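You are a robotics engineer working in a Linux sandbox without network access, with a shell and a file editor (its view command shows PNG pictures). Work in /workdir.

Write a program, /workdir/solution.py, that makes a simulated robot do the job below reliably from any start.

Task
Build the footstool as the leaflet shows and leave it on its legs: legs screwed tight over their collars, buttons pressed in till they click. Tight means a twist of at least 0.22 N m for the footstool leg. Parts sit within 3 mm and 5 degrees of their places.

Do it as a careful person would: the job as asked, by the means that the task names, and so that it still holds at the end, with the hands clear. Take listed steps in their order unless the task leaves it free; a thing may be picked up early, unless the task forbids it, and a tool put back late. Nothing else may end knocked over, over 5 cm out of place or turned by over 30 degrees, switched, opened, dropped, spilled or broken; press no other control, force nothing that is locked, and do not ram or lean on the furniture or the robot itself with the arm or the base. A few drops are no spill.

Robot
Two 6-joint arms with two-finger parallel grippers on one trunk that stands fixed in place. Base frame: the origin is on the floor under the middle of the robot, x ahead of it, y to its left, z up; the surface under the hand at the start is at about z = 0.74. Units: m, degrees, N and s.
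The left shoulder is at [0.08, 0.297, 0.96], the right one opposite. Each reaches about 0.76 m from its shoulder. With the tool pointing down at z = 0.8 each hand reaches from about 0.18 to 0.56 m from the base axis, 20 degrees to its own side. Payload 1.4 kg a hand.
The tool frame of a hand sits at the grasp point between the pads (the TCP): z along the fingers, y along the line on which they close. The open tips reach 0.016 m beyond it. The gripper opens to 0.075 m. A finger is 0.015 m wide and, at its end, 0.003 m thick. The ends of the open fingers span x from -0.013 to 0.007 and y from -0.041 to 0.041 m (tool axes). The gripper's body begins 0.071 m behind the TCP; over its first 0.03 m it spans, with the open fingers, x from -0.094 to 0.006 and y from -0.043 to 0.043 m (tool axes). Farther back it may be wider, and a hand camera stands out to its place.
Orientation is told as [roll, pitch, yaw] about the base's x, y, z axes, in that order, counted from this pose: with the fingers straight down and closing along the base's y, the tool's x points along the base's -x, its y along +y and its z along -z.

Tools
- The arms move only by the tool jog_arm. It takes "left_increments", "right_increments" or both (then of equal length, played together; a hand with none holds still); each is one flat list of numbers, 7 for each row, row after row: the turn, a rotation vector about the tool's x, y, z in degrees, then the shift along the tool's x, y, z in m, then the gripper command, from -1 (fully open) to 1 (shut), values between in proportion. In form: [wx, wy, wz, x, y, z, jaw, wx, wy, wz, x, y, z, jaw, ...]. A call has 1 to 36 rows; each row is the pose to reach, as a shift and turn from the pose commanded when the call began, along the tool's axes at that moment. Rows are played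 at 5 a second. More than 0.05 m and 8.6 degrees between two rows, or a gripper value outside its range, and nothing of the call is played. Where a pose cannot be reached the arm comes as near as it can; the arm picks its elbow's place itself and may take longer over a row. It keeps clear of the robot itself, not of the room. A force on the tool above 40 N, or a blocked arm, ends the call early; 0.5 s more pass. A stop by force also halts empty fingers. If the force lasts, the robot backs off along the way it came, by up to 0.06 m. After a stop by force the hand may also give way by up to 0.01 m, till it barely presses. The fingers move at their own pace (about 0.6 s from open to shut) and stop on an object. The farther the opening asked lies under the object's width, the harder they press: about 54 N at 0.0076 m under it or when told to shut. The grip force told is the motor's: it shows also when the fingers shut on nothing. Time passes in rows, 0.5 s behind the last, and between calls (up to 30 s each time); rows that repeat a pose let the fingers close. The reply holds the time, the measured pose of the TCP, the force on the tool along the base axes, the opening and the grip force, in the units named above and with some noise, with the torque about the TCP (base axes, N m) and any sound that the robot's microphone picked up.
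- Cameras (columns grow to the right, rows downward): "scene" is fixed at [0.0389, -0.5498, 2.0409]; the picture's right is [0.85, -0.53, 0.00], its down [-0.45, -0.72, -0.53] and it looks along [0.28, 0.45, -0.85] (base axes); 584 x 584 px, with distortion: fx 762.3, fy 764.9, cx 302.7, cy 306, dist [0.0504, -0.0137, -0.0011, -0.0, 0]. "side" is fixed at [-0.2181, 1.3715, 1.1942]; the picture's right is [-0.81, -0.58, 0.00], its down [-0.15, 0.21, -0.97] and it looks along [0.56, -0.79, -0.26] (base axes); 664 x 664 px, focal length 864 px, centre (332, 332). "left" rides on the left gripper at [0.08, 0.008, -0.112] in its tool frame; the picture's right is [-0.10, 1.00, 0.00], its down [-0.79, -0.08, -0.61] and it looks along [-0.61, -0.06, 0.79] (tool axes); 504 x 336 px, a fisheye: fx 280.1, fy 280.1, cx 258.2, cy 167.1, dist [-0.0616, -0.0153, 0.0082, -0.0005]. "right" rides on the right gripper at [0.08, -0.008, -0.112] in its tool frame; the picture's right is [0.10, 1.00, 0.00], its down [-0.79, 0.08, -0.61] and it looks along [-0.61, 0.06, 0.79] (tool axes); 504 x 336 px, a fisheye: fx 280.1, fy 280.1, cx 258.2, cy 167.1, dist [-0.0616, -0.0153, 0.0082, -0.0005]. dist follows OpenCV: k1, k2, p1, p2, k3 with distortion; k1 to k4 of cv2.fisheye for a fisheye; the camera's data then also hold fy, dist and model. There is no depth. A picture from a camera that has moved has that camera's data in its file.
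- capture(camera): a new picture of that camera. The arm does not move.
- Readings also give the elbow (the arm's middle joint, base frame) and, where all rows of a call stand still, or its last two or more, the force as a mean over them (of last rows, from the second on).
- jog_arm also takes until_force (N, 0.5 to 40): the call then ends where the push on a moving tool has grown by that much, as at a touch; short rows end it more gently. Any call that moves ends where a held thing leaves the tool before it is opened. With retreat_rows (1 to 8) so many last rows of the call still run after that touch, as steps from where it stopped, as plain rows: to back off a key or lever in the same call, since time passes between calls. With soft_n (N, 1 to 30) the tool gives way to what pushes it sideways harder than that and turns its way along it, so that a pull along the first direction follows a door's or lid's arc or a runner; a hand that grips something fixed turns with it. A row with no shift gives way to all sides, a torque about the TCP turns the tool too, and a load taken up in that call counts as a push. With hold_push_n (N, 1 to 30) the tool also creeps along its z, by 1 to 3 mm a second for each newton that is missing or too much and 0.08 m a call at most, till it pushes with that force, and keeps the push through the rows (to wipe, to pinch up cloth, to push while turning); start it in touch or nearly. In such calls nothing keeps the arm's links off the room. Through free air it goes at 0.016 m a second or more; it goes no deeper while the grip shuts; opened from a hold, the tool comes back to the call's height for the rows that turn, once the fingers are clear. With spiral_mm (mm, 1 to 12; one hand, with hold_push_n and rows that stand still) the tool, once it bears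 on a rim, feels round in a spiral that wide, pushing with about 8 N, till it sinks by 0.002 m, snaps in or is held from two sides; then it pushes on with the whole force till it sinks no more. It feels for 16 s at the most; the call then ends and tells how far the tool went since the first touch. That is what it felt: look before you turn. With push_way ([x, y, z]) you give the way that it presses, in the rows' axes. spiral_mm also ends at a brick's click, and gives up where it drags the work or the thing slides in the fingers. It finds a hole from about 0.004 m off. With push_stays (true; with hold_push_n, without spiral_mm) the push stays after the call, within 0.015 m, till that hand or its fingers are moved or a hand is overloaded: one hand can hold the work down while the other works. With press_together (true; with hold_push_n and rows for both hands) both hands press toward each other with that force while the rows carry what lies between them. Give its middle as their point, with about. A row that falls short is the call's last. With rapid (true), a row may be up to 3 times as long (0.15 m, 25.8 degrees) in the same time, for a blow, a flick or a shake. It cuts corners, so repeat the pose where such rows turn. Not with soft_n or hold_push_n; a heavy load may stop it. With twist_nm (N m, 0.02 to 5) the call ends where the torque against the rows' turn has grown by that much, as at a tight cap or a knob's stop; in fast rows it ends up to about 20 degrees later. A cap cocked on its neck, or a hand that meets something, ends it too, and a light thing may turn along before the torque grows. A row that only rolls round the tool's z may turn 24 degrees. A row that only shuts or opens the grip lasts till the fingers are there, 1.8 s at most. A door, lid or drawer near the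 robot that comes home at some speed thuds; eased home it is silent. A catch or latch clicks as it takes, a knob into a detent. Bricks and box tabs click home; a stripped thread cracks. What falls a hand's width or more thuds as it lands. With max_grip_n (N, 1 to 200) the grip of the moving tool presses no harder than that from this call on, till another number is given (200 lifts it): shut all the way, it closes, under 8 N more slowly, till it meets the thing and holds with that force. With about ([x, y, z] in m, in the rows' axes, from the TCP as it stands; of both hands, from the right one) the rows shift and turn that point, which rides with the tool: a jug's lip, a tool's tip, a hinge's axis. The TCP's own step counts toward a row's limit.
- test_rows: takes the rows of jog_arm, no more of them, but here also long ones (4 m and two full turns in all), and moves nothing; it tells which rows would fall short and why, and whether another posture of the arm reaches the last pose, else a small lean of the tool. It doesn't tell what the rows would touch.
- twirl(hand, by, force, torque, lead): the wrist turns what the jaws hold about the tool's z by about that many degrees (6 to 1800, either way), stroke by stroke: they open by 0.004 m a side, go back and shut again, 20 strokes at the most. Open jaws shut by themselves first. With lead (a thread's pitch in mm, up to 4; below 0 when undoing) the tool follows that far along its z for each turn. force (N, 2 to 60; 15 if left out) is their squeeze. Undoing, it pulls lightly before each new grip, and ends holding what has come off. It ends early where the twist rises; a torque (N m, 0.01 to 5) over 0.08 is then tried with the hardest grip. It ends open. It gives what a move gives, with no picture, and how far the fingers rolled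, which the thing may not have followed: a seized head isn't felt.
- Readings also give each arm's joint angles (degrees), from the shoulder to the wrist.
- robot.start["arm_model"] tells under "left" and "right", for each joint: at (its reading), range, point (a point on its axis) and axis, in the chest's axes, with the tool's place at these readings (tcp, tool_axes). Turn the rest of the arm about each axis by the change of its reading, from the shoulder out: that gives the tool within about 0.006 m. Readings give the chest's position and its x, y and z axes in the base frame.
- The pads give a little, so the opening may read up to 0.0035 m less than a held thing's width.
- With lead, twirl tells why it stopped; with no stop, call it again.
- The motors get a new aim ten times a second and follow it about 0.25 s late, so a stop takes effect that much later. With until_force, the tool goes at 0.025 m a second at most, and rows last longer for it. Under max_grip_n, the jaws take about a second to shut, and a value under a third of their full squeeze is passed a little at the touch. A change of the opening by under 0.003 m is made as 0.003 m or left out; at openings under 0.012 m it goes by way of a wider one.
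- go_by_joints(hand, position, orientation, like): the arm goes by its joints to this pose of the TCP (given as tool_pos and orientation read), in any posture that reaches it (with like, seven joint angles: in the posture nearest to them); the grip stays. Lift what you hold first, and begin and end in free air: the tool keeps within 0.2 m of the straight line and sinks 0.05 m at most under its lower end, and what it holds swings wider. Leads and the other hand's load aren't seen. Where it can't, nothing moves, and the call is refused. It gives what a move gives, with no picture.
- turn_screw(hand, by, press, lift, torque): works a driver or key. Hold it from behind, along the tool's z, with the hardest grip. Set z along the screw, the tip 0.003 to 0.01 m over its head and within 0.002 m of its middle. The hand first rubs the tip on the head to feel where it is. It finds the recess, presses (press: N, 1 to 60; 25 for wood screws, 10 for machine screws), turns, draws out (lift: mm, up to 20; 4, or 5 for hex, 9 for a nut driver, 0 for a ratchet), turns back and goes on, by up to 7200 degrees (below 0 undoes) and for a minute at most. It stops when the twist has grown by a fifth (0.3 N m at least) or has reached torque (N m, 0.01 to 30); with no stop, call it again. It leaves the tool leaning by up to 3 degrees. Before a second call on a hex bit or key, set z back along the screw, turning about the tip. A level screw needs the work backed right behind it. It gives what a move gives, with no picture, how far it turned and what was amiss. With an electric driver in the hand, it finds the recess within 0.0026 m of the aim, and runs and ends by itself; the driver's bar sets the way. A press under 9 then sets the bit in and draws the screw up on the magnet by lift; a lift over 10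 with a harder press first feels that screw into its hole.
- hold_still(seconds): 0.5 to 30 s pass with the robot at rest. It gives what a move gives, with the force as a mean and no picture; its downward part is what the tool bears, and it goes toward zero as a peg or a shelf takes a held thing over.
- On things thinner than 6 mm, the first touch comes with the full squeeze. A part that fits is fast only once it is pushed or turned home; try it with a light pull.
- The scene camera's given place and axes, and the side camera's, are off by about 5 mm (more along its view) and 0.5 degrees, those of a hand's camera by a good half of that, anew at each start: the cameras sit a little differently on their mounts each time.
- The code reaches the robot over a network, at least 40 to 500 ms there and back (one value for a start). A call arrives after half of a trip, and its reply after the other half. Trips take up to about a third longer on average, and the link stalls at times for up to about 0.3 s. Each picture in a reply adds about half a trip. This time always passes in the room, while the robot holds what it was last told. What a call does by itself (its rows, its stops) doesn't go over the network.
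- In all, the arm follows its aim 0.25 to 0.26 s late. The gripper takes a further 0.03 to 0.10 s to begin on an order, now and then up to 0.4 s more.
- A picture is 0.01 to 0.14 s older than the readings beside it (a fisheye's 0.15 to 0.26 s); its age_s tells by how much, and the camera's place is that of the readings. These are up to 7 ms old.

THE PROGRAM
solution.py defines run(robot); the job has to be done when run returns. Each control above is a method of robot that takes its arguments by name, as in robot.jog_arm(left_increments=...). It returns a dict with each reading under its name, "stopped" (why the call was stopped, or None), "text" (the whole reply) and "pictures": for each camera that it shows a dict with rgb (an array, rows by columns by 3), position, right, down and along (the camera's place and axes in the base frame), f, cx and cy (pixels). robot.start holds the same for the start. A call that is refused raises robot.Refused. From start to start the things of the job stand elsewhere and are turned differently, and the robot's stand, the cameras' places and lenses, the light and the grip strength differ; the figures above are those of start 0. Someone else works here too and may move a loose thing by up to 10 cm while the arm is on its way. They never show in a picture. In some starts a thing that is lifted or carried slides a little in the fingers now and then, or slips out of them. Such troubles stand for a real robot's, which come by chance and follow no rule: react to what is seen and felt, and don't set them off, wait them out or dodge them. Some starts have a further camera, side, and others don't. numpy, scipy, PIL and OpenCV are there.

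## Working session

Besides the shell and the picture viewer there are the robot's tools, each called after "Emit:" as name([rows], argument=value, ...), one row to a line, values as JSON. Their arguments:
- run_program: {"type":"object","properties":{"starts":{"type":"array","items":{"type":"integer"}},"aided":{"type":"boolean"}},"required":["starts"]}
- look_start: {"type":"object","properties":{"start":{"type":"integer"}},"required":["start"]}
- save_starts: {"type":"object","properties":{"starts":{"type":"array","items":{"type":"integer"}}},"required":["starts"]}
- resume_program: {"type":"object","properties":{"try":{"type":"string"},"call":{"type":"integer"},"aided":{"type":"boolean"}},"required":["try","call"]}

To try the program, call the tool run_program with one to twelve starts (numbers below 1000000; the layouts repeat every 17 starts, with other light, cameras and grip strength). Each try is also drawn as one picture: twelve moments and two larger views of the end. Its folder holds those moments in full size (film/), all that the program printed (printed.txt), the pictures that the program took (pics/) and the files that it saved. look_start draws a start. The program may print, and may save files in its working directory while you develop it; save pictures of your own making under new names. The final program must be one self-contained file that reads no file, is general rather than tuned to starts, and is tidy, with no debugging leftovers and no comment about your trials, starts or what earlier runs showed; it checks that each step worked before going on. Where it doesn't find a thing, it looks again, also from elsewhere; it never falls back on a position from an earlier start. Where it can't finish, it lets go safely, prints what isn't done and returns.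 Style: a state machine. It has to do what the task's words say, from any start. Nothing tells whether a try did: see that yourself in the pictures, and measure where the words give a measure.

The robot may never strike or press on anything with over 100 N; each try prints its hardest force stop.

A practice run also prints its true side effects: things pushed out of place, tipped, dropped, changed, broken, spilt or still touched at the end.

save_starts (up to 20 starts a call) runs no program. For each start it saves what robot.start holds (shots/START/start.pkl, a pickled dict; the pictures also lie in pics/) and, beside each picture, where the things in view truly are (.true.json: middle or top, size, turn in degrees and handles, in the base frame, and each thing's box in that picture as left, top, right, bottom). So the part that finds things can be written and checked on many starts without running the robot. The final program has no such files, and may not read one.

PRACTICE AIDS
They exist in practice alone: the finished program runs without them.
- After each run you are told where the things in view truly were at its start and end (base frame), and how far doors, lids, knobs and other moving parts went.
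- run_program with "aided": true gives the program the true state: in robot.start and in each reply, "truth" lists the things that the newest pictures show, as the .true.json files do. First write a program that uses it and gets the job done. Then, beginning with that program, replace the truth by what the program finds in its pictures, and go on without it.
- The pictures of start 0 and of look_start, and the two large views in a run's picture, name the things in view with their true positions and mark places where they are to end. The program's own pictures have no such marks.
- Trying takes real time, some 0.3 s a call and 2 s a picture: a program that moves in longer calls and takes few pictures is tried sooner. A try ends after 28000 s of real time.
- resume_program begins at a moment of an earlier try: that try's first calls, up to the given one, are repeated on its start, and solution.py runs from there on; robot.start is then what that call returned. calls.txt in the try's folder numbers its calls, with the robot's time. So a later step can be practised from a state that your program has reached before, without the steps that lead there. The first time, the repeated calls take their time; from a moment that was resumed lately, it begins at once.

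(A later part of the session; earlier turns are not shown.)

```bash
cd /workdir/dev; cat src/30_world.py src/35_search.py src/55_scout.py
```

```text
# ---------------------------------------------------------------- what is known of the table

# The kinds of things, in the order in which a picture is searched for them, and how many there are at first.
KIT = {FRAME: 1, STOOL: 0, FOOTSTOOL: 0, RACK: 1, SLAT: 2, PAD: 1, LEG: 4, BUTTON: 8, COLLAR: 4}
RESTING = np.r_[4 * MM, 4 * MM, 0.25 * MM, 0.12 * DEG, 0.12 * DEG, 3 * DEG]
SEATED = np.r_[[0.6 * MM] * 3, [0.6 * DEG] * 3]
END_FOR_END = rz(np.array([0, np.pi]))


class World:
    """The parts, where they are believed to be, and how sure that is."""

    def __init__(self, arms):
        self.arms, self.parts, self.belief = arms, [], Belief()
        self.table, self.kit, self.stranded = None, dict(KIT), []
        self.fixtures = [(PLATFORM, np.eye(4))]

    def enter(self, errors):
        """Start an arm's estimate: amid its room, the fingertips lie near where they are read."""
        self.belief.forget(errors, errors.spread)
        middle = np.array([0.42, 0.26 * SIDE[errors.side], 0.88])
        posture = inverse(errors.side, pose(middle)), np.zeros(6)
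        H = self.belief.effects([(errors, errors.hand_effects(middle, *posture)[:3])])
        self.belief.update(H / (2 * MM), (middle - errors.hand(*posture)[:3, 3]) / (2 * MM))

    def add(self, shape, T, spread=RESTING):
        """Enter a part. If it is one that was lost from sight, what it bore comes back with it."""
        part = Part(shape, T)
        self.parts.append(part)
        self.belief.forget(part, spread)
        for rider in [rider for rider in self.stranded if rider.bearer.shape is shape]:
            part.local = T @ pose(R=END_FOR_END[int(T[:3, 0] @ rider.bearer.pose[:3, 0] < 0)])
            rider.bearer = part
            self.stranded.remove(rider)
            self.parts.append(rider)
            self.belief.forget(rider, SEATED)
        return part

    def remove(self, gone):
        self.parts = [part for part in self.parts if part not in gone]
        self.belief.drop(gone)

    def lose(self, part):
        self.stranded += self.family(part)
        self.remove([part] + self.family(part))

    def unite(self, part, shape):
        """From now on a part and all that it is joined to count as one, of this shape."""
        pieces = [part.bearer or part] + self.family(part.bearer or part)
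        for piece in pieces:
            self.kit[piece.shape] -= 1
        self.put(part, None, part.pose, SEATED)
        self.remove(set(pieces) - {part})
        part.shape = shape
        self.kit[shape] += 1

    def doubt(self, part, spread):
        """The part may have shifted and turned by this much: along the base's axes, or a hand's and about its nip."""
        held = part.bearer in self.arms
        A = lever(part.local[:3, 3] - NIP) if held else np.kron(np.eye(2), part.base()[:3, :3].T)
        self.belief.blur(part, A @ np.diag(spread ** 2) @ A.T)

    def of(self, shape):
        return [part for part in self.parts if part.shape is shape]

    def missing(self, shape):
        return self.kit[shape] - sum(part.shape is shape for part in self.parts + self.stranded)

    def bodies(self, *but):
        return [(part.shape, part.pose) for part in self.parts if part not in but]

    def family(self, item):
        """The parts that a hand or a part bears, and those that they bear."""
        borne = [part for part in self.parts if part.bearer is item]
        return borne + [more for part in borne for more in self.family(part)]

    def put(self, part, bearer, T, spread):
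        """From now on the part is at this pose, give or take, and goes along with its bearer."""
        part.bearer = bearer
        part.local = inv(part.base()) @ T
        self.belief.forget(part, np.zeros(6))
        self.doubt(part, spread)

    def effects(self, item, point):
        """How the values of the belief move a part or a hand, as a twist about a point."""
        if item is None:
            return []
        if isinstance(item, Arm):
            return [(item.errors, item.errors.hand_effects(point, item.q, item.slack, item.load_torques()))]
        own = lever(point - item.place) @ np.kron(np.eye(2), item.base()[:3, :3])
        return [(item, own)] + self.effects(item.bearer, point)

    def seen_from(self, view, part):
        own = (view.arm.errors, -lever(part.place - view.pose[:3, 3]) @ view.effects)
        return self.belief.effects([own] + self.effects(part, part.place))

    def observe(self, view):
        """Correct the belief by a picture, and note in the view which parts it shows and which it should."""
        self.belief.enter_posture(view)
        view.traces = {}  # DEV
        for part in sorted(self.parts, key=lambda part: (part.bearer in self.arms, list(KIT).index(part.shape))):
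            self.match(view, part)

    def find_again(self, view, part, guesses, spread, least=0.7):
        """Look for a part at each of these poses, give or take. Tells whether it is at one of them."""
        others, best = self.bodies(part, *self.family(part)) + self.fixtures, None
        for T in guesses:
            trace = Trace(view, part.shape, T, others)
            if trace.share > 0.3 and trace.fit(np.diag(spread ** 2)) and trace.match > (best.match if best else least):
                best = trace
        if best:
            self.put(part, part.bearer, moved(best.start, best.twist), spread)
        return bool(best) and self.match(view, part)

    def match(self, view, part):
        """Correct the belief by one part's outline, if the picture shows it about where it is expected."""
        view.locate()
        distance = norm(part.place - view.pose[:3, 3]) - part.shape.radius
        if distance > 0.55:
            return False
        large = part.shape.radius > 0.1
        trace = Trace(view, part.shape, part.pose, self.bodies(part) + self.fixtures)
        if trace.contour.sum() < 8 or trace.share < 0.3 and not large:
            return False
        H = self.seen_from(view, part)
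        spread = H @ self.belief.P @ H.T
        view.traces[part] = trace  # DEV
        trace.ok = False  # DEV
        if trace.fit(2 * spread):
            S = trace.rows @ spread @ trace.rows.T + np.eye(6)
            trace.surprise = trace.misfit @ np.linalg.solve(S, trace.misfit)
            if trace.surprise < 60:
                self.belief.update(trace.rows @ H, trace.misfit)
                view.locate()
                part.misses = 0
                view.seen[part] = trace.match
                view.missed.discard(part)
                trace.ok = True  # DEV
                return True
        view.missed.add(part)
        part.misses += bool(trace.share > (0.3 if large else 0.7) and distance < 0.36 and trace.bare > 0.4)
        return False


# ---------------------------------------------------------------- finding things

CELL = 0.003
CHART = grid(0.08 + CELL * np.arange(312), -0.75 + CELL * np.arange(600), [TABLE]).reshape(312, 600, 3)
ASKEW = np.r_[[4 * MM] * 3, [12 * DEG] * 3]


class Lie:
    """A way for a part to lie on the table, with the levels at which its cross-sections are looked for."""

    def __init__(self, shape, tilt, height, levels, headings=(0,), spread=RESTING, axis=1):
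        self.shape, self.tilt, self.levels, self.spread = shape, tilt, levels, spread
        self.poses = pose(height * Z, rz(np.array(headings) * DEG) @ turn(axis, tilt * DEG))

    def stencil(self, T, level):
        """Weights that are high where a colour fills the cross-section and not what surrounds it."""
        half = int((self.shape.radius + 0.012) / CELL)
        steps = CELL * np.arange(-half, half + 1)
        inside = self.shape.distance(carry(inv(T), grid(steps, steps, [level]))) < -0.5 * MM
        inside = np.uint8(inside.reshape(len(steps), -1))
        around = cv2.dilate(inside, disc(9)) - cv2.dilate(inside, disc(3))
        return np.float32(inside / inside.sum() - around / around.sum())


HALF_TURN, FULL_TURN = np.arange(0, 180, 5), np.arange(0, 360, 8)
LIES = (Lie(FRAME, 180, FRAME_HALF, [0.02], HALF_TURN),
        Lie(STOOL, 0, 0.1505, [0.158], HALF_TURN),
        Lie(STOOL, 180, FRAME_HALF, [0.02, 0.1], HALF_TURN),
        Lie(STOOL, 86.1, 0.1006, [0.02, 0.1, 0.175], FULL_TURN, axis=0),
        Lie(STOOL, 86.1, 0.1405, [0.02, 0.14, 0.255], FULL_TURN),
        Lie(FOOTSTOOL, 0, 0.1855, [0.2], HALF_TURN),
        Lie(PAD, 0, 0.0325, [0.045], HALF_TURN),
        Lie(RACK, 0, 0.009, [0.014], HALF_TURN),
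        Lie(SLAT, 0, 0.0055, [0.008], HALF_TURN),
        Lie(LEG, 0, 0.065, [0.012, 0.06, 0.12]),
        Lie(LEG, 93.3, 0.0162, [0.016], FULL_TURN, RESTING * [1, 1, 2, 4, 4, 2]),
        Lie(COLLAR, 0, 0.004, [0.006]),
        Lie(BUTTON, 0, 0.018, [0.018]),
        Lie(BUTTON, 0, 0.026, [0.026]),
        Lie(BUTTON, 45, 0.0135, [0.0135], np.arange(0, 360, 45), RESTING * [1, 1, 3, 12, 12, 6]),
        Lie(BUTTON, 90, 0.013, [0.013], np.arange(0, 360, 30), RESTING * [1, 1, 3, 12, 12, 5]),
        Lie(BUTTON, 180, 0.004, [0.004], spread=RESTING * [1, 1, 3, 30, 30, 1]),
        Lie(BUTTON, 0, 0.024, [0.024], spread=ASKEW))


def prism(outline, low, high, up=Z):
    """A body that rises from the convex hull of points on the table."""
    corners = cv2.convexHull(np.float32(outline[:, :2]))
    corners = np.pad(cv2.approxPolyDP(corners, 0.004, True)[:, 0], ((0, 0), (0, 1)))
    normals, corners = cross(np.roll(corners, -1, 0) - corners, up), corners + low * Z
    return Solid(np.vstack([corners, corners + (high - low) * up]), np.vstack([normals, Z, -Z]))


def obstacle(solid):
    return Shape("obstacle", None, [solid], [np.zeros((0, 10))]), np.eye(4)


class Search:
    """Finds things by laying pictures over one another, as if seen from above."""

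    def __init__(self, world, views):
        self.world, self.views = world, views

    def spread_out(self, level):
        """For each view, the pixels of the chart's cells at a level, and how well it sees them."""
        coarse = cv2.resize(CHART, None, fx=0.25, fy=0.25) + level * Z
        for view in self.views:
            data = np.dstack([view.project(coarse), norm(coarse - view.pose[:3, 3])])
            data = cv2.resize(np.float32(data), None, fx=4, fy=4)
            pixels, distance = data[..., :2], data[..., 2]
            yield view, pixels, view.free(pixels) * (distance < 0.65) * (0.3 / distance) ** 2

    def covered(self, view, but):
        """The pixels that known parts account for."""
        mask = np.zeros_like(view.gripper)
        for part in set(self.world.parts) - set(but):
            for solid in part.shape.solids:
                corners = carry(part.pose, solid.corners)
                pixels = view.project((corners + corners[:, None]).reshape(-1, 3) / 2 if len(corners) < 9 else corners)
                if view.inside(pixels, -80).any():
                    cv2.fillConvexPoly(mask, cv2.convexHull(np.int32(pixels.round())), 1)
        return cv2.dilate(mask, disc(5))

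    def layer(self, colour, level, covered):
        total, weights = 0.02, 0.1
        for view, pixels, weight in self.spread_out(level):
            weight = weight * (sample(covered[view], pixels, cv2.INTER_NEAREST) == 0)
            total = total + weight * (view.shows("warm", pixels) + view.shows(colour, pixels)) / 2
            weights = weights + weight
        return np.float32(total / weights)

    def bare_table(self):
        votes = sum((weight > 0) * view.shows("table", pixels) for view, pixels, weight in self.spread_out(0))
        bare = cv2.morphologyEx(np.uint8(votes > 0.9), cv2.MORPH_OPEN, disc(5))
        _, labels, stats, _ = cv2.connectedComponentsWithStats(bare)
        return bare, labels == 1 + stats[1:, cv2.CC_STAT_AREA].argmax()

    def find_table(self):
        self.world.table = prism(CHART[self.bare_table()[1]], 0, 2)

    def find_fixtures(self):
        """What else covers a good piece of the table is the leaflet, which leans back. It is kept clear of."""
        cells = CHART.reshape(-1, 3)
        unknown = (self.bare_table()[0].ravel() == 0) & (self.world.table.distance(cells) < 0)
        for shape, T in self.world.bodies():
            unknown[unknown] = shape.distance(carry(inv(T), cells[unknown])) > 0.02
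        unknown = cv2.morphologyEx(np.uint8(unknown.reshape(CHART.shape[:2])), cv2.MORPH_OPEN, np.ones((19, 19)))
        count, labels = cv2.connectedComponents(unknown)
        for label in range(1, count):
            solid = prism(CHART[labels == label], TABLE, TABLE + 0.3, Z + 0.3 * X)
            if all(solid.distance(part.place) > 0 for part in self.world.parts):
                self.world.fixtures.append(obstacle(solid))

    def confirm(self, shape, T, spread):
        """Fit a part that is thought to lie here to the views that show it best. Gives its match and pose."""
        others = self.world.bodies()
        ranks = []
        for view in self.views:
            distance = norm(T[:3, 3] - view.pose[:3, 3])
            if distance < 0.6 + shape.radius and view.inside(view.project(T[:3, 3]), -1000 * shape.radius):
                share = Trace(view, shape, T, others).share
                ranks += [(share / distance, view)] * int(share > 0.3)
        P, own, matches = np.diag(spread ** 2), np.diag(np.repeat([1.0 * MM, 0.3 * DEG], 3) ** 2), []
        for _, view in sorted(ranks, key=lambda rank: -rank[0])[:4]:
            trace = Trace(view, shape, T, others)
            if trace.fit(P + own):
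                H = trace.rows
                S = H @ (P + own) @ H.T + np.eye(6)
                gain = np.linalg.solve(S, H @ P).T
                T, P = moved(T, gain @ trace.misfit), P - gain @ H @ P
                trace.match -= 0.005 * trace.misfit @ np.linalg.solve(S, trace.misfit)
            matches.append(trace.match)
        return (sum(matches) + 0.15) / (len(matches) + 0.3), T

    def is_free(self, shape, T, overlap=np.inf):
        """Whether a part could be here: on the table, and not within something else."""
        bodies = self.world.bodies() + self.world.fixtures
        return self.world.table.distance(T[:3, 3]) < 0 and all(
            other.distance(carry(inv(at), T[:3, 3])) > (7 * MM if other is shape else -MM)
            and other.distance(carry(inv(at) @ T, shape.solids[0].corners)).min() > -overlap for other, at in bodies)

    def spots(self, lie, covered):
        """The poses in which a part may lie this way, by the colours alone, a few for each spot."""
        shape = lie.shape
        layers = [self.layer(shape.colour, level, covered) for level in lie.levels]
        merit, which = np.zeros(CHART.shape[:2]), np.zeros(CHART.shape[:2], int)
        for i, T in enumerate([pose(lie.poses[0, :3, 3])] if shape is BUTTON else lie.poses):
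            fill = np.mean([cv2.filter2D(layer, -1, lie.stencil(T, level))
                            for layer, level in zip(layers, lie.levels)], 0)
            merit, which = np.maximum(merit, fill), np.where(fill > merit, i, which)
        for _ in range(self.world.missing(shape) + 8):
            cell = np.unravel_index(merit.argmax(), merit.shape)
            if merit[cell] > 0.22:
                yield shifted(lie.poses if shape is BUTTON else lie.poses[[which[cell]]], CHART[cell])
            cv2.circle(merit, (int(cell[1]), int(cell[0])), int(min(0.03, shape.radius) / CELL), 0, -1)

    def find(self, *shapes, least):
        """Enter the parts of these shapes that are missing from the world and show in the views."""
        found, fits = [], []

        def take(match, lie, T):
            if match > least and self.world.missing(lie.shape) and self.is_free(lie.shape, T, 2.5 * MM):
                print("  find", lie.shape.name, "tilt %d" % (lean(T) / DEG), T[:3, 3] / MM, "match %.2f" % match)  # DEV
                found.append(self.world.add(lie.shape, T, lie.spread))

        for shape in filter(self.world.missing, shapes):
            covered = {view: self.covered(view, self.world.of(COLLAR) * (shape is BUTTON)) for view in self.views}
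            for lie in (lie for lie in LIES if lie.shape is shape and self.world.missing(shape)):
                for guesses in self.spots(lie, covered):
                    if self.world.missing(shape) and self.is_free(shape, guesses[0]):
                        match, T = max((self.confirm(shape, T, lie.spread) for T in guesses), key=lambda fit: fit[0])
                        fits.append((match - 0.04 * (lie.spread is not RESTING), lie, T))
                        if fits[-1][0] > 0.85:
                            take(*fits.pop())
        for fit in sorted(fits, key=lambda fit: -fit[0]):
            take(*fit)
        return found

    def find_all(self, least=0.68):
        return [part for shapes in ((FRAME, STOOL, FOOTSTOOL, PAD, RACK), (LEG, SLAT), (BUTTON, COLLAR),
                                   (LEG, COLLAR, BUTTON))
                for part in self.find(*shapes, least=least)]


# ---------------------------------------------------------------- looking around

# Hand poses from which the whole table is seen: x, y, z, roll, pitch, yaw.
LOOKOUTS = {
    "right": [(0.32, -0.12, 0.97, 0, 0, 15), (0.42, -0.02, 0.95, -10, -5, 80), (0.5, -0.16, 0.96, 8, -25, 15),
              (0.42, -0.1, 0.96, 14, 5, -65), (0.4, -0.33, 0.97, 6, -3, -90), (0.25, -0.35, 0.98, 5, 8, 0),
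              (0.42, -0.45, 0.96, -12, 5, 75), (0.49, -0.27, 0.95, -22, 0, 90)],
    "left": [(0.32, 0.08, 0.97, 0, 0, -25), (0.4, 0, 0.95, 8, 0, -85), (0.49, 0.1, 0.96, -8, -25, -35),
             (0.41, 0.36, 0.98, 12, 8, -95), (0.25, 0.33, 0.98, -5, 8, -5), (0.43, 0.16, 0.96, -14, 5, 70),
             (0.4, 0.46, 0.98, -8, -5, 85), (0.28, 0.58, 0.98, 12, 0, 10)]}
ALL_ROUND = rz(np.arange(0, 360, 15) * DEG)
NUDGED = np.r_[MM, MM, 0, 0, 0, 0.5 * DEG]
SLID = np.r_[[MM] * 3, [2 * DEG] * 3]


def lookouts(arm):
    return [pose(row[:3], Rotation.from_euler("xyz", row[3:], degrees=True).as_matrix())
            for row in LOOKOUTS[arm.side]]


def stiff(arm, T, *burden):
    """A cost for hand poses near the joints' limits; infinite out of reach."""
    room = arm.room(arm.reach(T), *burden)
    return np.where(room > 1.6 * DEG, np.exp(-np.abs(room) / (10 * DEG)) + 6 * ramp(room, 6 * DEG, 0), np.inf)


class Scout:
    """Moves the hands about and keeps the world up to date with what their cameras show."""

    def __init__(self, robot):
        self.arms = [Arm(robot, side) for side in LOOKOUTS]
        self.world = World(self.arms)
        self.dice = np.random.default_rng(0)
        self.last_known = []

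    def survey(self):
        """Look over the table from well above it; learn the arms' errors and find the parts."""
        world, views = self.world, []
        self.arms[1].swing(PARKED[self.arms[1].side], jaw=OPEN)
        for arm in self.arms:
            own = []
            for T in lookouts(arm):
                arm.swing(inverse(arm.side, T), jaw=OPEN)
                own.append(arm.look())
            arm.swing(PARKED[arm.side])
            find_mount(arm, own)
            world.enter(arm.errors)
            views += own
        calibrate(world.belief, views)
        search = Search(world, views)
        search.find_table()
        for shapes in ((FRAME, RACK), (FRAME, RACK, PAD, SLAT, LEG)):
            search.find(*shapes, least=0.62)
            for view in views:
                world.observe(view)
        search.find_fixtures()
        search.find_all()

    def look(self, arm, *wanted):
        """Take a picture. Tells whether it shows the wanted parts, if need be a little off their places."""
        world = self.world
        self.view = arm.look()
        before = keep_view(self, arm)  # DEV
        for holder in self.arms:
            if holder.held:
                world.doubt(holder.held, 0.25 * SLID)
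        world.observe(self.view)
        for part in wanted:
            if part in self.view.missed:
                world.doubt(part, 5 * (NUDGED if part.bearer is None else SLID))
                world.match(self.view, part)
        log_view(self, arm, before)  # DEV
        return self.view.seen.keys() >= set(wanted)

    def park(self, arm):
        if norm(arm.posture - PARKED[arm.side]) > 12 * DEG:
            self.go(arm, PARKED[arm.side])

    def go(self, arm, posture, opening=None, **options):
        if arm.room(posture) <= 1.5 * DEG:
            raise Trouble(f"the {arm.side} arm cannot reach its goal")
        route = Space(self.world, arm).route(arm.posture, posture, max(arm.opening, opening or 0))
        arm.swing(*route, jaw=opening, pace=arm.pace(), **options)

    def travel(self, arm, T, opening=None, **options):
        """Take a hand to a pose by a free way; the other arm, if idle, gets out of the way first."""
        for other in self.arms:
            if other is not arm and not other.held:
                self.park(other)
        self.go(arm, arm.reach(T), opening, **options)

    def rise(self, arm, by):
        arm.glide(Space(self.world, arm).way_off(arm.pose, by, arm.opening))

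    def vantage(self, point, distance, earlier=()):
        """A hand and a free pose from which its camera sees a point, unlike the earlier poses."""
        R = np.vstack([ALL_ROUND @ ry(pitch * DEG) for pitch in (10, -10, -30, -45, -60, -75)])
        T = np.vstack([pose(point + (distance + more) * R[:, :, 2], R) for more in (0, 0.05, 0.1, 0.16)])
        costs = 1.5 * lean(T) ** 2 + 10 * norm(T[:, :3, 3] - point) + 0.2 * self.dice.random(len(T))
        for other in earlier:
            costs += 2 * ramp(norm((T - other) @ [-0.08, 0, 0.112, 1]), 0.16, 0)
        options = []
        for arm in (arm for arm in self.arms if not arm.held):
            postures = arm.reach(T)
            space = Space(self.world, arm, alone=not any(a.held for a in self.arms))
            free = space.room(postures, OPEN) > 0.03
            total = np.where(free, costs + stiff(arm, T) + 0.25 * norm(postures - arm.posture), np.inf)
            options.append((total.min(), arm, T[total.argmin()]))
        cost, arm, T = min(options, key=lambda option: option[0])
        if not np.isfinite(cost):
            raise Trouble(f"no hand can look at {np.round(point, 2)}")
        return arm, T

    def lose(self, part):
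        print("lost sight of the", part)
        self.last_known.append(part.place * [1, 1, 0] + TABLE * Z)
        self.world.lose(part)

    def search_poses(self):
        """Where to look from: round the places where things were lost, then over the whole table."""
        for point in self.last_known[::-1]:
            earlier = []
            for _ in range(3):
                arm, T = self.vantage(point, 0.22, earlier)
                earlier.append(T)
                yield arm, T
        for arm in self.arms:
            for T in lookouts(arm):
                T = moved(T, self.dice.normal(0, 1, 6) * [0.02, 0.03, 0, 0.05, 0.05, 0.1])
                if Space(self.world, arm, alone=True).room(arm.reach(T[None]), OPEN)[0] > 0.03:
                    yield arm, T

    def search(self, *shapes):
        """Look until no part of these shapes is missing, or there is nowhere left to look from."""
        views = []
        for arm, T in self.search_poses():
            self.travel(arm, T, OPEN)
            self.look(arm)
            views.append(self.view)
            if len(views) > 1:
                Search(self.world, views[-5:]).find_all(max(0.68, 0.9 - 0.04 * len(views)))
            if not any(map(self.world.missing, shapes)):
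                break
        self.last_known = []
```

```bash
cd /workdir/dev; cat src/40_arm.py src/50_plan.py
```

```text
# ---------------------------------------------------------------- moving an arm

STIFFNESS = np.array([80.0, 80.0, 80.0, 10.0, 10.0, 10.0])
FRICTION = np.array([0.25, 1.1, 1.0, 0.62, 0.58, 0.64]) * DEG
SAG = np.array([0, 0, -0.2, 0.05, 0, 0.1]) * DEG
NIP = np.array([0, 0, -0.009])


class Arm:
    """One arm. Postures are true joint angles; the aims sent allow for errors, friction and load."""

    def __init__(self, robot, side):
        self.robot, self.side = robot, side
        self.heard = []
        self.read(robot.start)
        self.aim, self.jaw = self.q.copy(), OPEN
        self.in_step = False
        self.slack, self.way = np.zeros(6), np.zeros(6)
        self.sag, self.friction = SAG.copy(), FRICTION.copy()
        self.burden, self.burden_at = np.zeros(3), NIP
        self.held = self.move = self.origin = None
        self.greys = []
        picture = robot.start["pictures"].get(side) or robot.capture(camera=side)["pictures"][side]
        u, _, vt = np.linalg.svd(np.array([picture["right"], picture["down"], picture["along"]]).T)
        self.errors = Errors(side, inv(forward(side, self.q)) @ pose(picture["position"], u @ vt))

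    def read(self, reply):
        side, sign = self.side, SIDE[self.side]
        j = reply[side + "_joint angles"]
        q = np.array([-sign * j[0], j[1], j[3] - 90, j[4] - 90, sign * (j[5] - 90), sign * j[6]]) * DEG
        told = pose(reply[side + "_tool_pos"],
                    Rotation.from_euler("xyz", reply[side + "_orientation"], degrees=True).as_matrix())
        weights = np.repeat([5.0, 0.75], 3)
        A = jacobian(side, q) * weights[:, None]
        self.q = q + np.linalg.solve(A.T @ A + np.eye(6), A.T @ (gap(forward(side, q), told) * weights))
        self.opening = reply[side + "_grip_width"]
        self.force = np.array(reply[side + "_contact_force"])
        self.torque = np.array(reply[side + "_ft_torque"])
        self.reply = reply
        if reply.get("heard"):
            self.heard.append(str(reply["heard"]))
            print("HEARD", reply["heard"])  # DEV

    def load_torques(self, q=None):
        """What the outer force that the hand is meant to bear puts on the joints."""
        q = self.q if q is None else q
        if not self.burden.any():
            return np.zeros(6)
        q = q + self.errors.values[Errors.ZERO]
        return self.burden @ jacobian(self.side, q, carry(forward(self.side, q), self.burden_at))[:3]

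    @property
    def posture(self):
        return self.errors.joints(self.q, self.slack, self.load_torques())

    @property
    def pose(self):
        return self.hand_at(self.posture)

    def hand_at(self, posture):
        return self.errors.stand() @ forward(self.side, posture)

    def reach(self, T):
        return inverse(self.side, inv(self.errors.stand()) @ T)

    def room(self, posture, weight=np.zeros(3), at=NIP):
        """How far from the joints' limits a posture is, and the aim that would bear a weight in it."""
        q = posture - self.errors.values[Errors.ZERO]
        if norm(weight) < 2:
            return joint_room(q)
        T, places, axes, _ = chain(self.side, posture)
        point = T[..., :3, 3] + (T[..., :3, :3] @ at[..., None])[..., 0]
        torques = np.sum(axes * cross(point[..., None, :] - places, weight), -1)
        return np.minimum(joint_room(q), joint_room(q - torques / STIFFNESS) + 2 * DEG)

    def clicked(self):
        return any(word in sound for sound in self.heard for word in ("snap", "click"))

    def pace(self):
        """A heavy load is moved slowly."""
        return 1 - 0.6 * ramp(norm(self.burden), 1, 6)

    def look(self):
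        return View(self.robot.capture(camera=self.side)["pictures"][self.side], self)

    def send(self, aims, jaws, **options):
        """Play joint aims as rows, split where they are too far apart."""
        self.regain_step()
        rows, last, length = [], self.aim, 3 if options.get("rapid") else 1
        for aim, jaw in zip(np.clip(aims, JOINT_LOW, JOINT_HIGH), jaws):
            step = gap(forward(self.side, last), forward(self.side, aim))
            count = int(max(norm(step[:3]) / 0.047, norm(step[3:]) / (8 * DEG)) / length) + 1
            rows += [(q, jaw) for q in np.linspace(last, aim, count + 1)[1:]]
            last = aim
        while rows:
            back, numbers = inv(forward(self.side, self.aim)), []
            while rows and len(numbers) < 36 * 7:
                self.aim, self.jaw = rows.pop(0)
                step = back @ forward(self.side, self.aim)
                numbers += [*(rotvec(step[:3, :3]) * TOOL_AXES / DEG), *(step[:3, 3] * TOOL_AXES),
                            np.clip(1 - 2 * self.jaw / OPEN, -1, 1)]
            self.read(self.robot.jog_arm(**{self.side + "_increments": [float(v) for v in numbers]}, **options))
            if self.reply["stopped"] or "out of reach" in self.reply["text"]:
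                print("STOP", [l for l in self.reply["text"].split("\n") if not l.startswith(("left_", "right_", "chest"))], self.q / DEG, self.aim / DEG, self.force)  # DEV
                self.lose_step()
                if "torque grew" in str(self.reply["stopped"]):
                    return
                raise Trouble(f"the {self.side} arm was stopped: {self.reply['stopped'] or 'out of reach'}")

    def lose_step(self):
        self.aim, self.in_step = self.q + self.sag, False

    def regain_step(self):
        """After a call that ended at an aim of the robot's own choosing, set a known one."""
        if not self.in_step:
            aim = np.clip(self.q + self.sag, JOINT_LOW + DEG, JOINT_HIGH - DEG)
            T = forward(self.side, aim)
            with suppress(self.robot.Refused):
                self.read(self.robot.go_by_joints(
                    hand=self.side, position=T[:3, 3].tolist(), like=self.reply[self.side + "_joint angles"],
                    orientation=Rotation.from_matrix(T[:3, :3]).as_euler("xyz", degrees=True).tolist()))
                self.aim, self.in_step = aim, True

    def follow(self, postures, rest=2, jaw=None, burden=None, free=True, **options):
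        """Go through postures, a row each. In free air, learn how far each joint trails its aim."""
        jaws = np.broadcast_to(self.jaw if jaw is None else jaw, len(postures))
        burdens = np.linspace(self.burden, self.burden if burden is None else burden, len(postures) + 1)
        start = last = self.q
        aims, way = [], np.zeros(6)
        idle = self.aim + self.load_torques() / STIFFNESS - self.q - self.sag
        idle = np.clip(idle, -0.8 * self.friction, 0.8 * self.friction)
        for posture, self.burden in zip(postures, burdens[1:]):
            load = self.load_torques(posture - self.errors.values[Errors.ZERO])
            q = self.errors.readings(posture, self.slack, load)
            moving = np.abs(q - last) > 0.03 * DEG
            way, last = np.where(moving, np.sign(q - last), way), np.where(moving, q, last)
            aims.append(q + self.sag + np.where(way, way * self.friction, idle) - load / STIFFNESS)
        self.send(aims + aims[-1:] * rest, [*jaws] + [jaws[-1]] * rest, **options)
        went = self.q - start
        far = np.abs(last - start) > 0.5 * DEG
        self.slack = np.where(far, way, np.clip(self.slack + went / (0.1 * DEG), -1, 1))
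        if free and rest:
            short = np.clip(last - self.q, -DEG, DEG) * np.abs(way)
            turned = (way * self.way < 0) & ~far
            share = np.where(turned, 0.4, 0.1)
            self.friction = np.clip(self.friction + share * short * way, 0.4 * FRICTION, 1.6 * FRICTION)
            self.sag = np.clip(self.sag + (0.95 - share) * short, -3 * DEG, 3 * DEG)
        self.way = np.where(way != 0, way, self.way)

    def glide(self, T, step=0.012, partly=False, **options):
        """Go straight to a pose; if it need be reached only partly, as near as the joints allow."""
        start, zero = self.pose, self.errors.values[Errors.ZERO]
        way = gap(start, T)
        count = int(max(norm(way[:3]), 0.2 * norm(way[3:])) / step) + 1
        postures = self.reach(np.array([moved(start, way * (i + 1) / count) for i in range(count)]))
        if not np.isfinite(postures).all() or self.room(postures[-1]) < (-10 if partly else -1) * DEG:
            raise Trouble(f"the {self.side} arm cannot reach {np.round(T[:3, 3], 3)}")
        self.follow(np.clip(postures, JOINT_LOW + zero, JOINT_HIGH + zero), **options)

    def miss(self, T, point=NIP):
        return carry(T, point) - carry(self.pose, point)

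    def settle(self, T, within=2.5 * MM, point=NIP):
        for _ in range(3):
            if norm(self.miss(T, point)) > within:
                self.glide(T)

    def wrist_turn(self, point, way):
        """The turn of the wrist's joints that shifts a point of the hand this way, seen from above."""
        posture = self.posture
        J = jacobian(self.side, posture, carry(forward(self.side, posture), point))[:2] * [0, 0, 0, 1, 1, 0]
        return way[..., :2] @ np.linalg.solve(J @ J.T + 0.03 ** 2 * np.eye(2), J)

    def nudge(self, point, goal, within=0.5 * MM):
        """Bring a point of the hand over a goal by the wrist alone, whose joints move most finely."""
        for _ in range(5):
            way = goal - carry(self.pose, point)
            print("  nudge", way / MM)  # DEV
            if norm(way[:2]) < within:
                break
            self.follow([self.posture + self.wrist_turn(point, 0.85 * way)])

    def grip(self, opening, **options):
        """Move the fingers alone."""
        self.jaw = opening
        row = [0.0] * 6 + [float(np.clip(1 - 2 * opening / OPEN, -1, 1))]
        for _ in range(3):
            self.read(self.robot.jog_arm(**{self.side + "_increments": row}, **options))
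            if self.reply["stopped"]:
                self.lose_step()
            if opening or self.reply[self.side + "_grip_force"] > 8:
                break

    def swing(self, *postures, pace=1.0, **options):
        """Go by the joints through these postures, starting and ending gently."""
        corners = [self.posture, *postures]
        path = np.vstack([np.linspace(a, b, 12) for a, b in zip(corners, corners[1:])])
        T = forward(self.side, path)
        turns = norm(rotvec(T[1:, :3, :3] @ T[:-1, :3, :3].transpose(0, 2, 1)))
        rows = np.max([norm(np.diff(T[:, :3, 3], axis=0)) / 0.04, turns / (6.8 * DEG),
                       np.abs(np.diff(path, axis=0)).max(1) / (12 * DEG)], 0)
        rows = np.r_[0, np.cumsum(rows / pace + 1e-9)]
        count = int(rows[-1]) + 2
        steps = np.minimum(1, np.minimum(np.arange(count) + 1.2, np.arange(count)[::-1] + 0.8) / 2)
        at = np.cumsum(steps) / steps.sum() * rows[-1]
        self.follow(np.array([np.interp(at, rows, joint) for joint in path.T]).T, **options)


# ---------------------------------------------------------------- keeping clear

# Balls that fill the robot's parts, in mm: x, y, z, radius. A finger's y counts from its inner face.
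FINGER_BALLS = np.array([
    [-5.5, 1.7, -14.4, 1.7], [0, 1.7, -14.4, 1.7], [5.5, 1.7, -14.4, 1.7], [-5, 2.5, -4, 2.5], [3, 2.5, -4, 2.5],
    [11, 2.5, -4, 2.5], [-4, 3.3, 5, 3.3], [7, 3.3, 5, 3.3], [18, 3.3, 5, 3.3], [-3, 4.5, 16, 4.5],
    [11, 4.5, 16, 4.5], [25, 4.5, 16, 4.5], [0, 7, 29, 7], [15, 7, 29, 7], [30, 7, 29, 7],
    [3, 10, 44, 10], [21, 10, 44, 10], [40, 10, 46, 10], [4, 13, 61, 13], [27, 13, 62, 13],
    [50, 13, 63, 13], [70, 10, 66, 10], [87, 7, 69, 7]]) * MM
HAND_BALLS = np.vstack([
    np.c_[grid([8, 44, 80], [-30, 0, 30], [86]), np.full(9, 17)],
    [[44, 0, 120, 38], [44, 0, 166, 42], [-5, 0, 128, 12], [-28, 0, 126, 10], [-50, 0, 124, 10],
     [-70, 0, 122, 12], [-87, 8, 120, 19], [-87, -8, 120, 19]]]) * MM
LINK_BALLS = (
    (1, np.array([[0, 0, z, 50] for z in (70, 135, 200, 264)]) * MM),
    (2, np.array([[x, 0, 60, 42] for x in (20, 65, 110, 155, 200, 245)]) * MM),
    (3, np.array([[62, 0, -74, 40], [40, 0, -30, 35]]) * MM))
LINK_COUNT = sum(len(balls) for _, balls in LINK_BALLS)
PLATFORM = Shape("platform", None, [block([-0.3, 0.169], both(0.45), [0.808, 0.866])], [np.zeros((0, 10))])
PARKED = {side: np.array([70 * sign, -10, 22, -20, 0, 0]) * DEG for side, sign in SIDE.items()}
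SWEEP = np.array([0.5, 0.4, 0.3, 0.2, 0.15, 0.1])
FAR = 0.06


def arm_balls(arm, postures, opening):
    """Middles of the balls that fill the arm, for each posture, and their radii; fingers first."""
    T, places, _, links = chain(arm.side, postures)
    finger = FINGER_BALLS + [0, opening / 2, 0, 0]
    groups = [(T[:, :3, :3], T[:, :3, 3], np.vstack([finger, finger * [1, -1, 1, 1], HAND_BALLS]))]
    groups += [(links[:, j], places[:, j], balls) for j, balls in LINK_BALLS]
    middles = [balls[:, :3] @ R.transpose(0, 2, 1) + p[:, None] for R, p, balls in groups]
    return carry(arm.errors.stand(), np.hstack(middles)), np.concatenate([g[2][:, 3] for g in groups])


def room_around(middles, radii, bodies):
    """For each set of balls, how near it comes to any of the bodies; FAR at most."""
    room = np.full(middles.shape[:2], FAR)
    radii = np.broadcast_to(radii, room.shape)
    low, high = middles.min(1) - radii.max() - FAR, middles.max(1) + radii.max() + FAR
    for shape, T in bodies:
        corners = carry(T, shape.corners)
        least, most = corners.min(0), corners.max(0)
        sets = np.flatnonzero(np.all((low < most) & (high > least), 1))
        if len(sets):
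            apart = np.maximum(least - middles[sets], middles[sets] - most).max(-1) - radii[sets]
            i, j = np.nonzero(apart < room[sets])
            i = sets[i]
            room[i, j] = np.minimum(room[i, j], shape.distance(carry(inv(T), middles[i, j])) - radii[i, j])
    return room.min(1)


def from_segment(points, a, b):
    share = np.clip(np.sum((points - a) * (b - a), -1) / (norm(b - a) ** 2 + 1e-12), 0, 1)
    return norm(points - a - share[..., None] * (b - a))


def ways_off(arm, T):
    """Straight ways by which a hand may leave a pose, the more natural ones first."""
    inward, ahead, back = unit((ROOT[arm.side] - T[:3, 3]) * [1, 1, 0]), T[:3, 0], T[:3, 2]
    return unit(np.array([Z, Z + back, back, Z + inward, back - ahead, back + ahead, 0.2 * Z - ahead]))


class Space:
    """The room that one arm has, with everything else standing still."""

    def __init__(self, world, arm, but=(), alone=False):
        self.arm, self.other, self.burden = arm, None, (arm.burden, arm.burden_at)
        self.bodies = world.bodies(*but, *(part for item in (arm, *but) for part in world.family(item))) + world.fixtures
        if not alone:
            other = next(a for a in world.arms if a is not arm)
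            self.other = arm_balls(other, other.posture[None], other.opening)
        self.load = np.vstack([np.zeros((0, 3))] + [carry(inv(arm.pose) @ part.pose, part.shape.skin)
                                                    for part in world.family(arm)])

    def room(self, postures, opening, load=True):
        """How near the arm, and what it carries, comes to anything in each posture."""
        reached = self.arm.room(postures, *self.burden * load) > 1.5 * DEG
        room = np.full(len(postures), -1.0)
        if reached.any():
            middles, radii = arm_balls(self.arm, postures[reached], opening)
            apart = middles[..., 2] - TABLE
            if load and len(self.load):
                T = self.arm.hand_at(postures[reached])
                points = self.load @ T[:, :3, :3].transpose(0, 2, 1) + T[:, None, :3, 3]
                own = [(cdist(a, b[-LINK_COUNT:]) - radii[-LINK_COUNT:]).min(1) for a, b in zip(points, middles)]
                apart = np.hstack([np.minimum(points[..., 2] - TABLE, np.add(own, 0.017)), apart])
                middles, radii = np.hstack([points, middles]), np.r_[np.zeros(len(self.load)), radii]
            for end in (ROOT[self.arm.side] - 0.09 * Z, middles[:, 3 - LINK_COUNT, None]):
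                own = from_segment(middles[:, :-LINK_COUNT], ROOT[self.arm.side], end) - 0.06
                apart[:, :-LINK_COUNT] = np.minimum(apart[:, :-LINK_COUNT], own)
            if self.other:
                between = cdist(middles.reshape(-1, 3), self.other[0][0]) - self.other[1] - 0.015
                apart = np.minimum(apart, between.min(1).reshape(apart.shape))
            room[reached] = np.minimum(room_around(middles, radii, self.bodies), (apart - radii).min(1))
        return room

    def way_off(self, T, by, opening):
        """The pose this far from a given one whose straight way leaves the most room."""
        ways = by * ways_off(self.arm, T)
        rooms = [self.room(self.arm.reach(shifted(T, np.linspace(0.2, 1, 5)[:, None] * way)), opening) for way in ways]
        best = np.argmax([room.min() + 0.2 * room.mean() - 0.7 * MM * i for i, room in enumerate(rooms)])
        if rooms[best].min() > -1:
            return shifted(T, ways[best])
        return self.way_off(T, by / 2, opening) if by > 0.015 else T

    def snag(self, a, b, opening, caution):
        """Where the way by the joints fails to keep its distance, if anywhere; less is asked near an end that has less."""
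        postures = np.linspace(a, b, int(np.abs(b - a) @ SWEEP / 0.02) + 3)
        places, room = forward(self.arm.side, postures)[:, :3, 3], self.room(postures, opening)
        asked = (room[[0, -1]] - 3 * MM + 0.15 * cdist(places, places[[0, -1]])).min(1)
        spare = room - np.minimum(asked, caution * np.minimum(asked, 0.022))
        return postures[spare.argmin()] if spare.min() < 0 else None

    def leads(self, posture, opening):
        """Postures by way of which the arm may get clear from this one."""
        arm, T = self.arm, self.arm.hand_at(posture)
        leads = np.vstack([arm.reach(shifted(T, by * ways_off(arm, T))) for by in (0.04, 0.08, 0.13)]
                          + [posture - np.eye(6)[1] * raised * DEG for raised in (12, 24, 40)])
        return leads[self.room(leads, opening) > np.clip(0.7 * self.room(posture[None], opening), 0, 0.022)]

    def waypoints(self, start, goal, opening, dice):
        """Free postures round about the straight way and above it."""
        arm, count = self.arm, 600
        shares = dice.choice([0, 0, 0.25, 0.5, 0.75, 1, 1], (count, 6))
        nodes = start + np.where(dice.random((count, 6)) < 0.7, shares[:, :1], shares) * (goal - start)
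        nodes[::5, 1:] += dice.random((count // 5, 1)) * (PARKED[arm.side] - nodes[::5])[:, 1:]
        nodes += dice.uniform(0.1, 1.2, (count, 1)) * dice.normal([0, -14, -15, 0, 0, 0], [20, 20, 20, 25, 10, 20], (count, 6)) * DEG
        if len(self.load):
            T = arm.hand_at(nodes)
            lowest = (T[:, 2, :3] @ self.load.T).min(1) + T[:, 2, 3]
            nodes = arm.reach(shifted(T, np.maximum(TABLE + dice.uniform(0.04, 0.11, count) - lowest, 0)[:, None] * Z))
        return nodes[self.room(nodes, opening) > 0.026][:130]

    def route(self, start, goal, opening):
        """Postures that lead to the goal without touching anything, with narrower margins if need be."""
        zero = self.arm.errors.values[Errors.ZERO]
        start = np.clip(start, JOINT_LOW + zero + 4 * DEG, JOINT_HIGH + zero - 2 * DEG)
        if self.snag(start, goal, opening, 1) is None:
            return [goal]
        dice = np.random.default_rng(0)
        ends = np.vstack([start, goal, self.leads(start, opening), self.leads(goal, opening)])
        for caution in (1, 0.5):
            way = self.shortest(np.vstack([ends, self.waypoints(start, goal, opening, dice)]), opening, caution)
            if way:
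                return way
        raise Trouble(f"the {self.arm.side} arm finds no free way")

    def shortest(self, nodes, opening, caution):
        """A free way from the first posture to the second by the others. Legs that pass near a snag are shunned."""
        places, points = forward(self.arm.side, nodes)[:, :3, 3] * [1, 1, 1.6], nodes * SWEEP
        lengths = cdist(places, places) + 0.12 * cdist(nodes, nodes) + 0.03
        untested = np.ones(lengths.shape, bool)
        for _ in range(200):
            before = dijkstra(lengths, indices=0, return_predecessors=True)[1]
            way = [1]
            while way[0] > 0:
                way.insert(0, before[way[0]])
            if way[0] < 0:
                break
            for a, b in zip(way, way[1:]):
                snag = self.snag(nodes[a], nodes[b], opening, caution) if untested[a, b] else None
                untested[a, b] = False
                if snag is not None:
                    lengths[a, b] = lengths[b, a] = np.inf
                    lengths += 0.3 * untested * np.exp(-(from_segment(snag * SWEEP, points, points[:, None]) / 0.07) ** 2)
                    break
            else:
                return list(nodes[way[1:]])
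        return None
```

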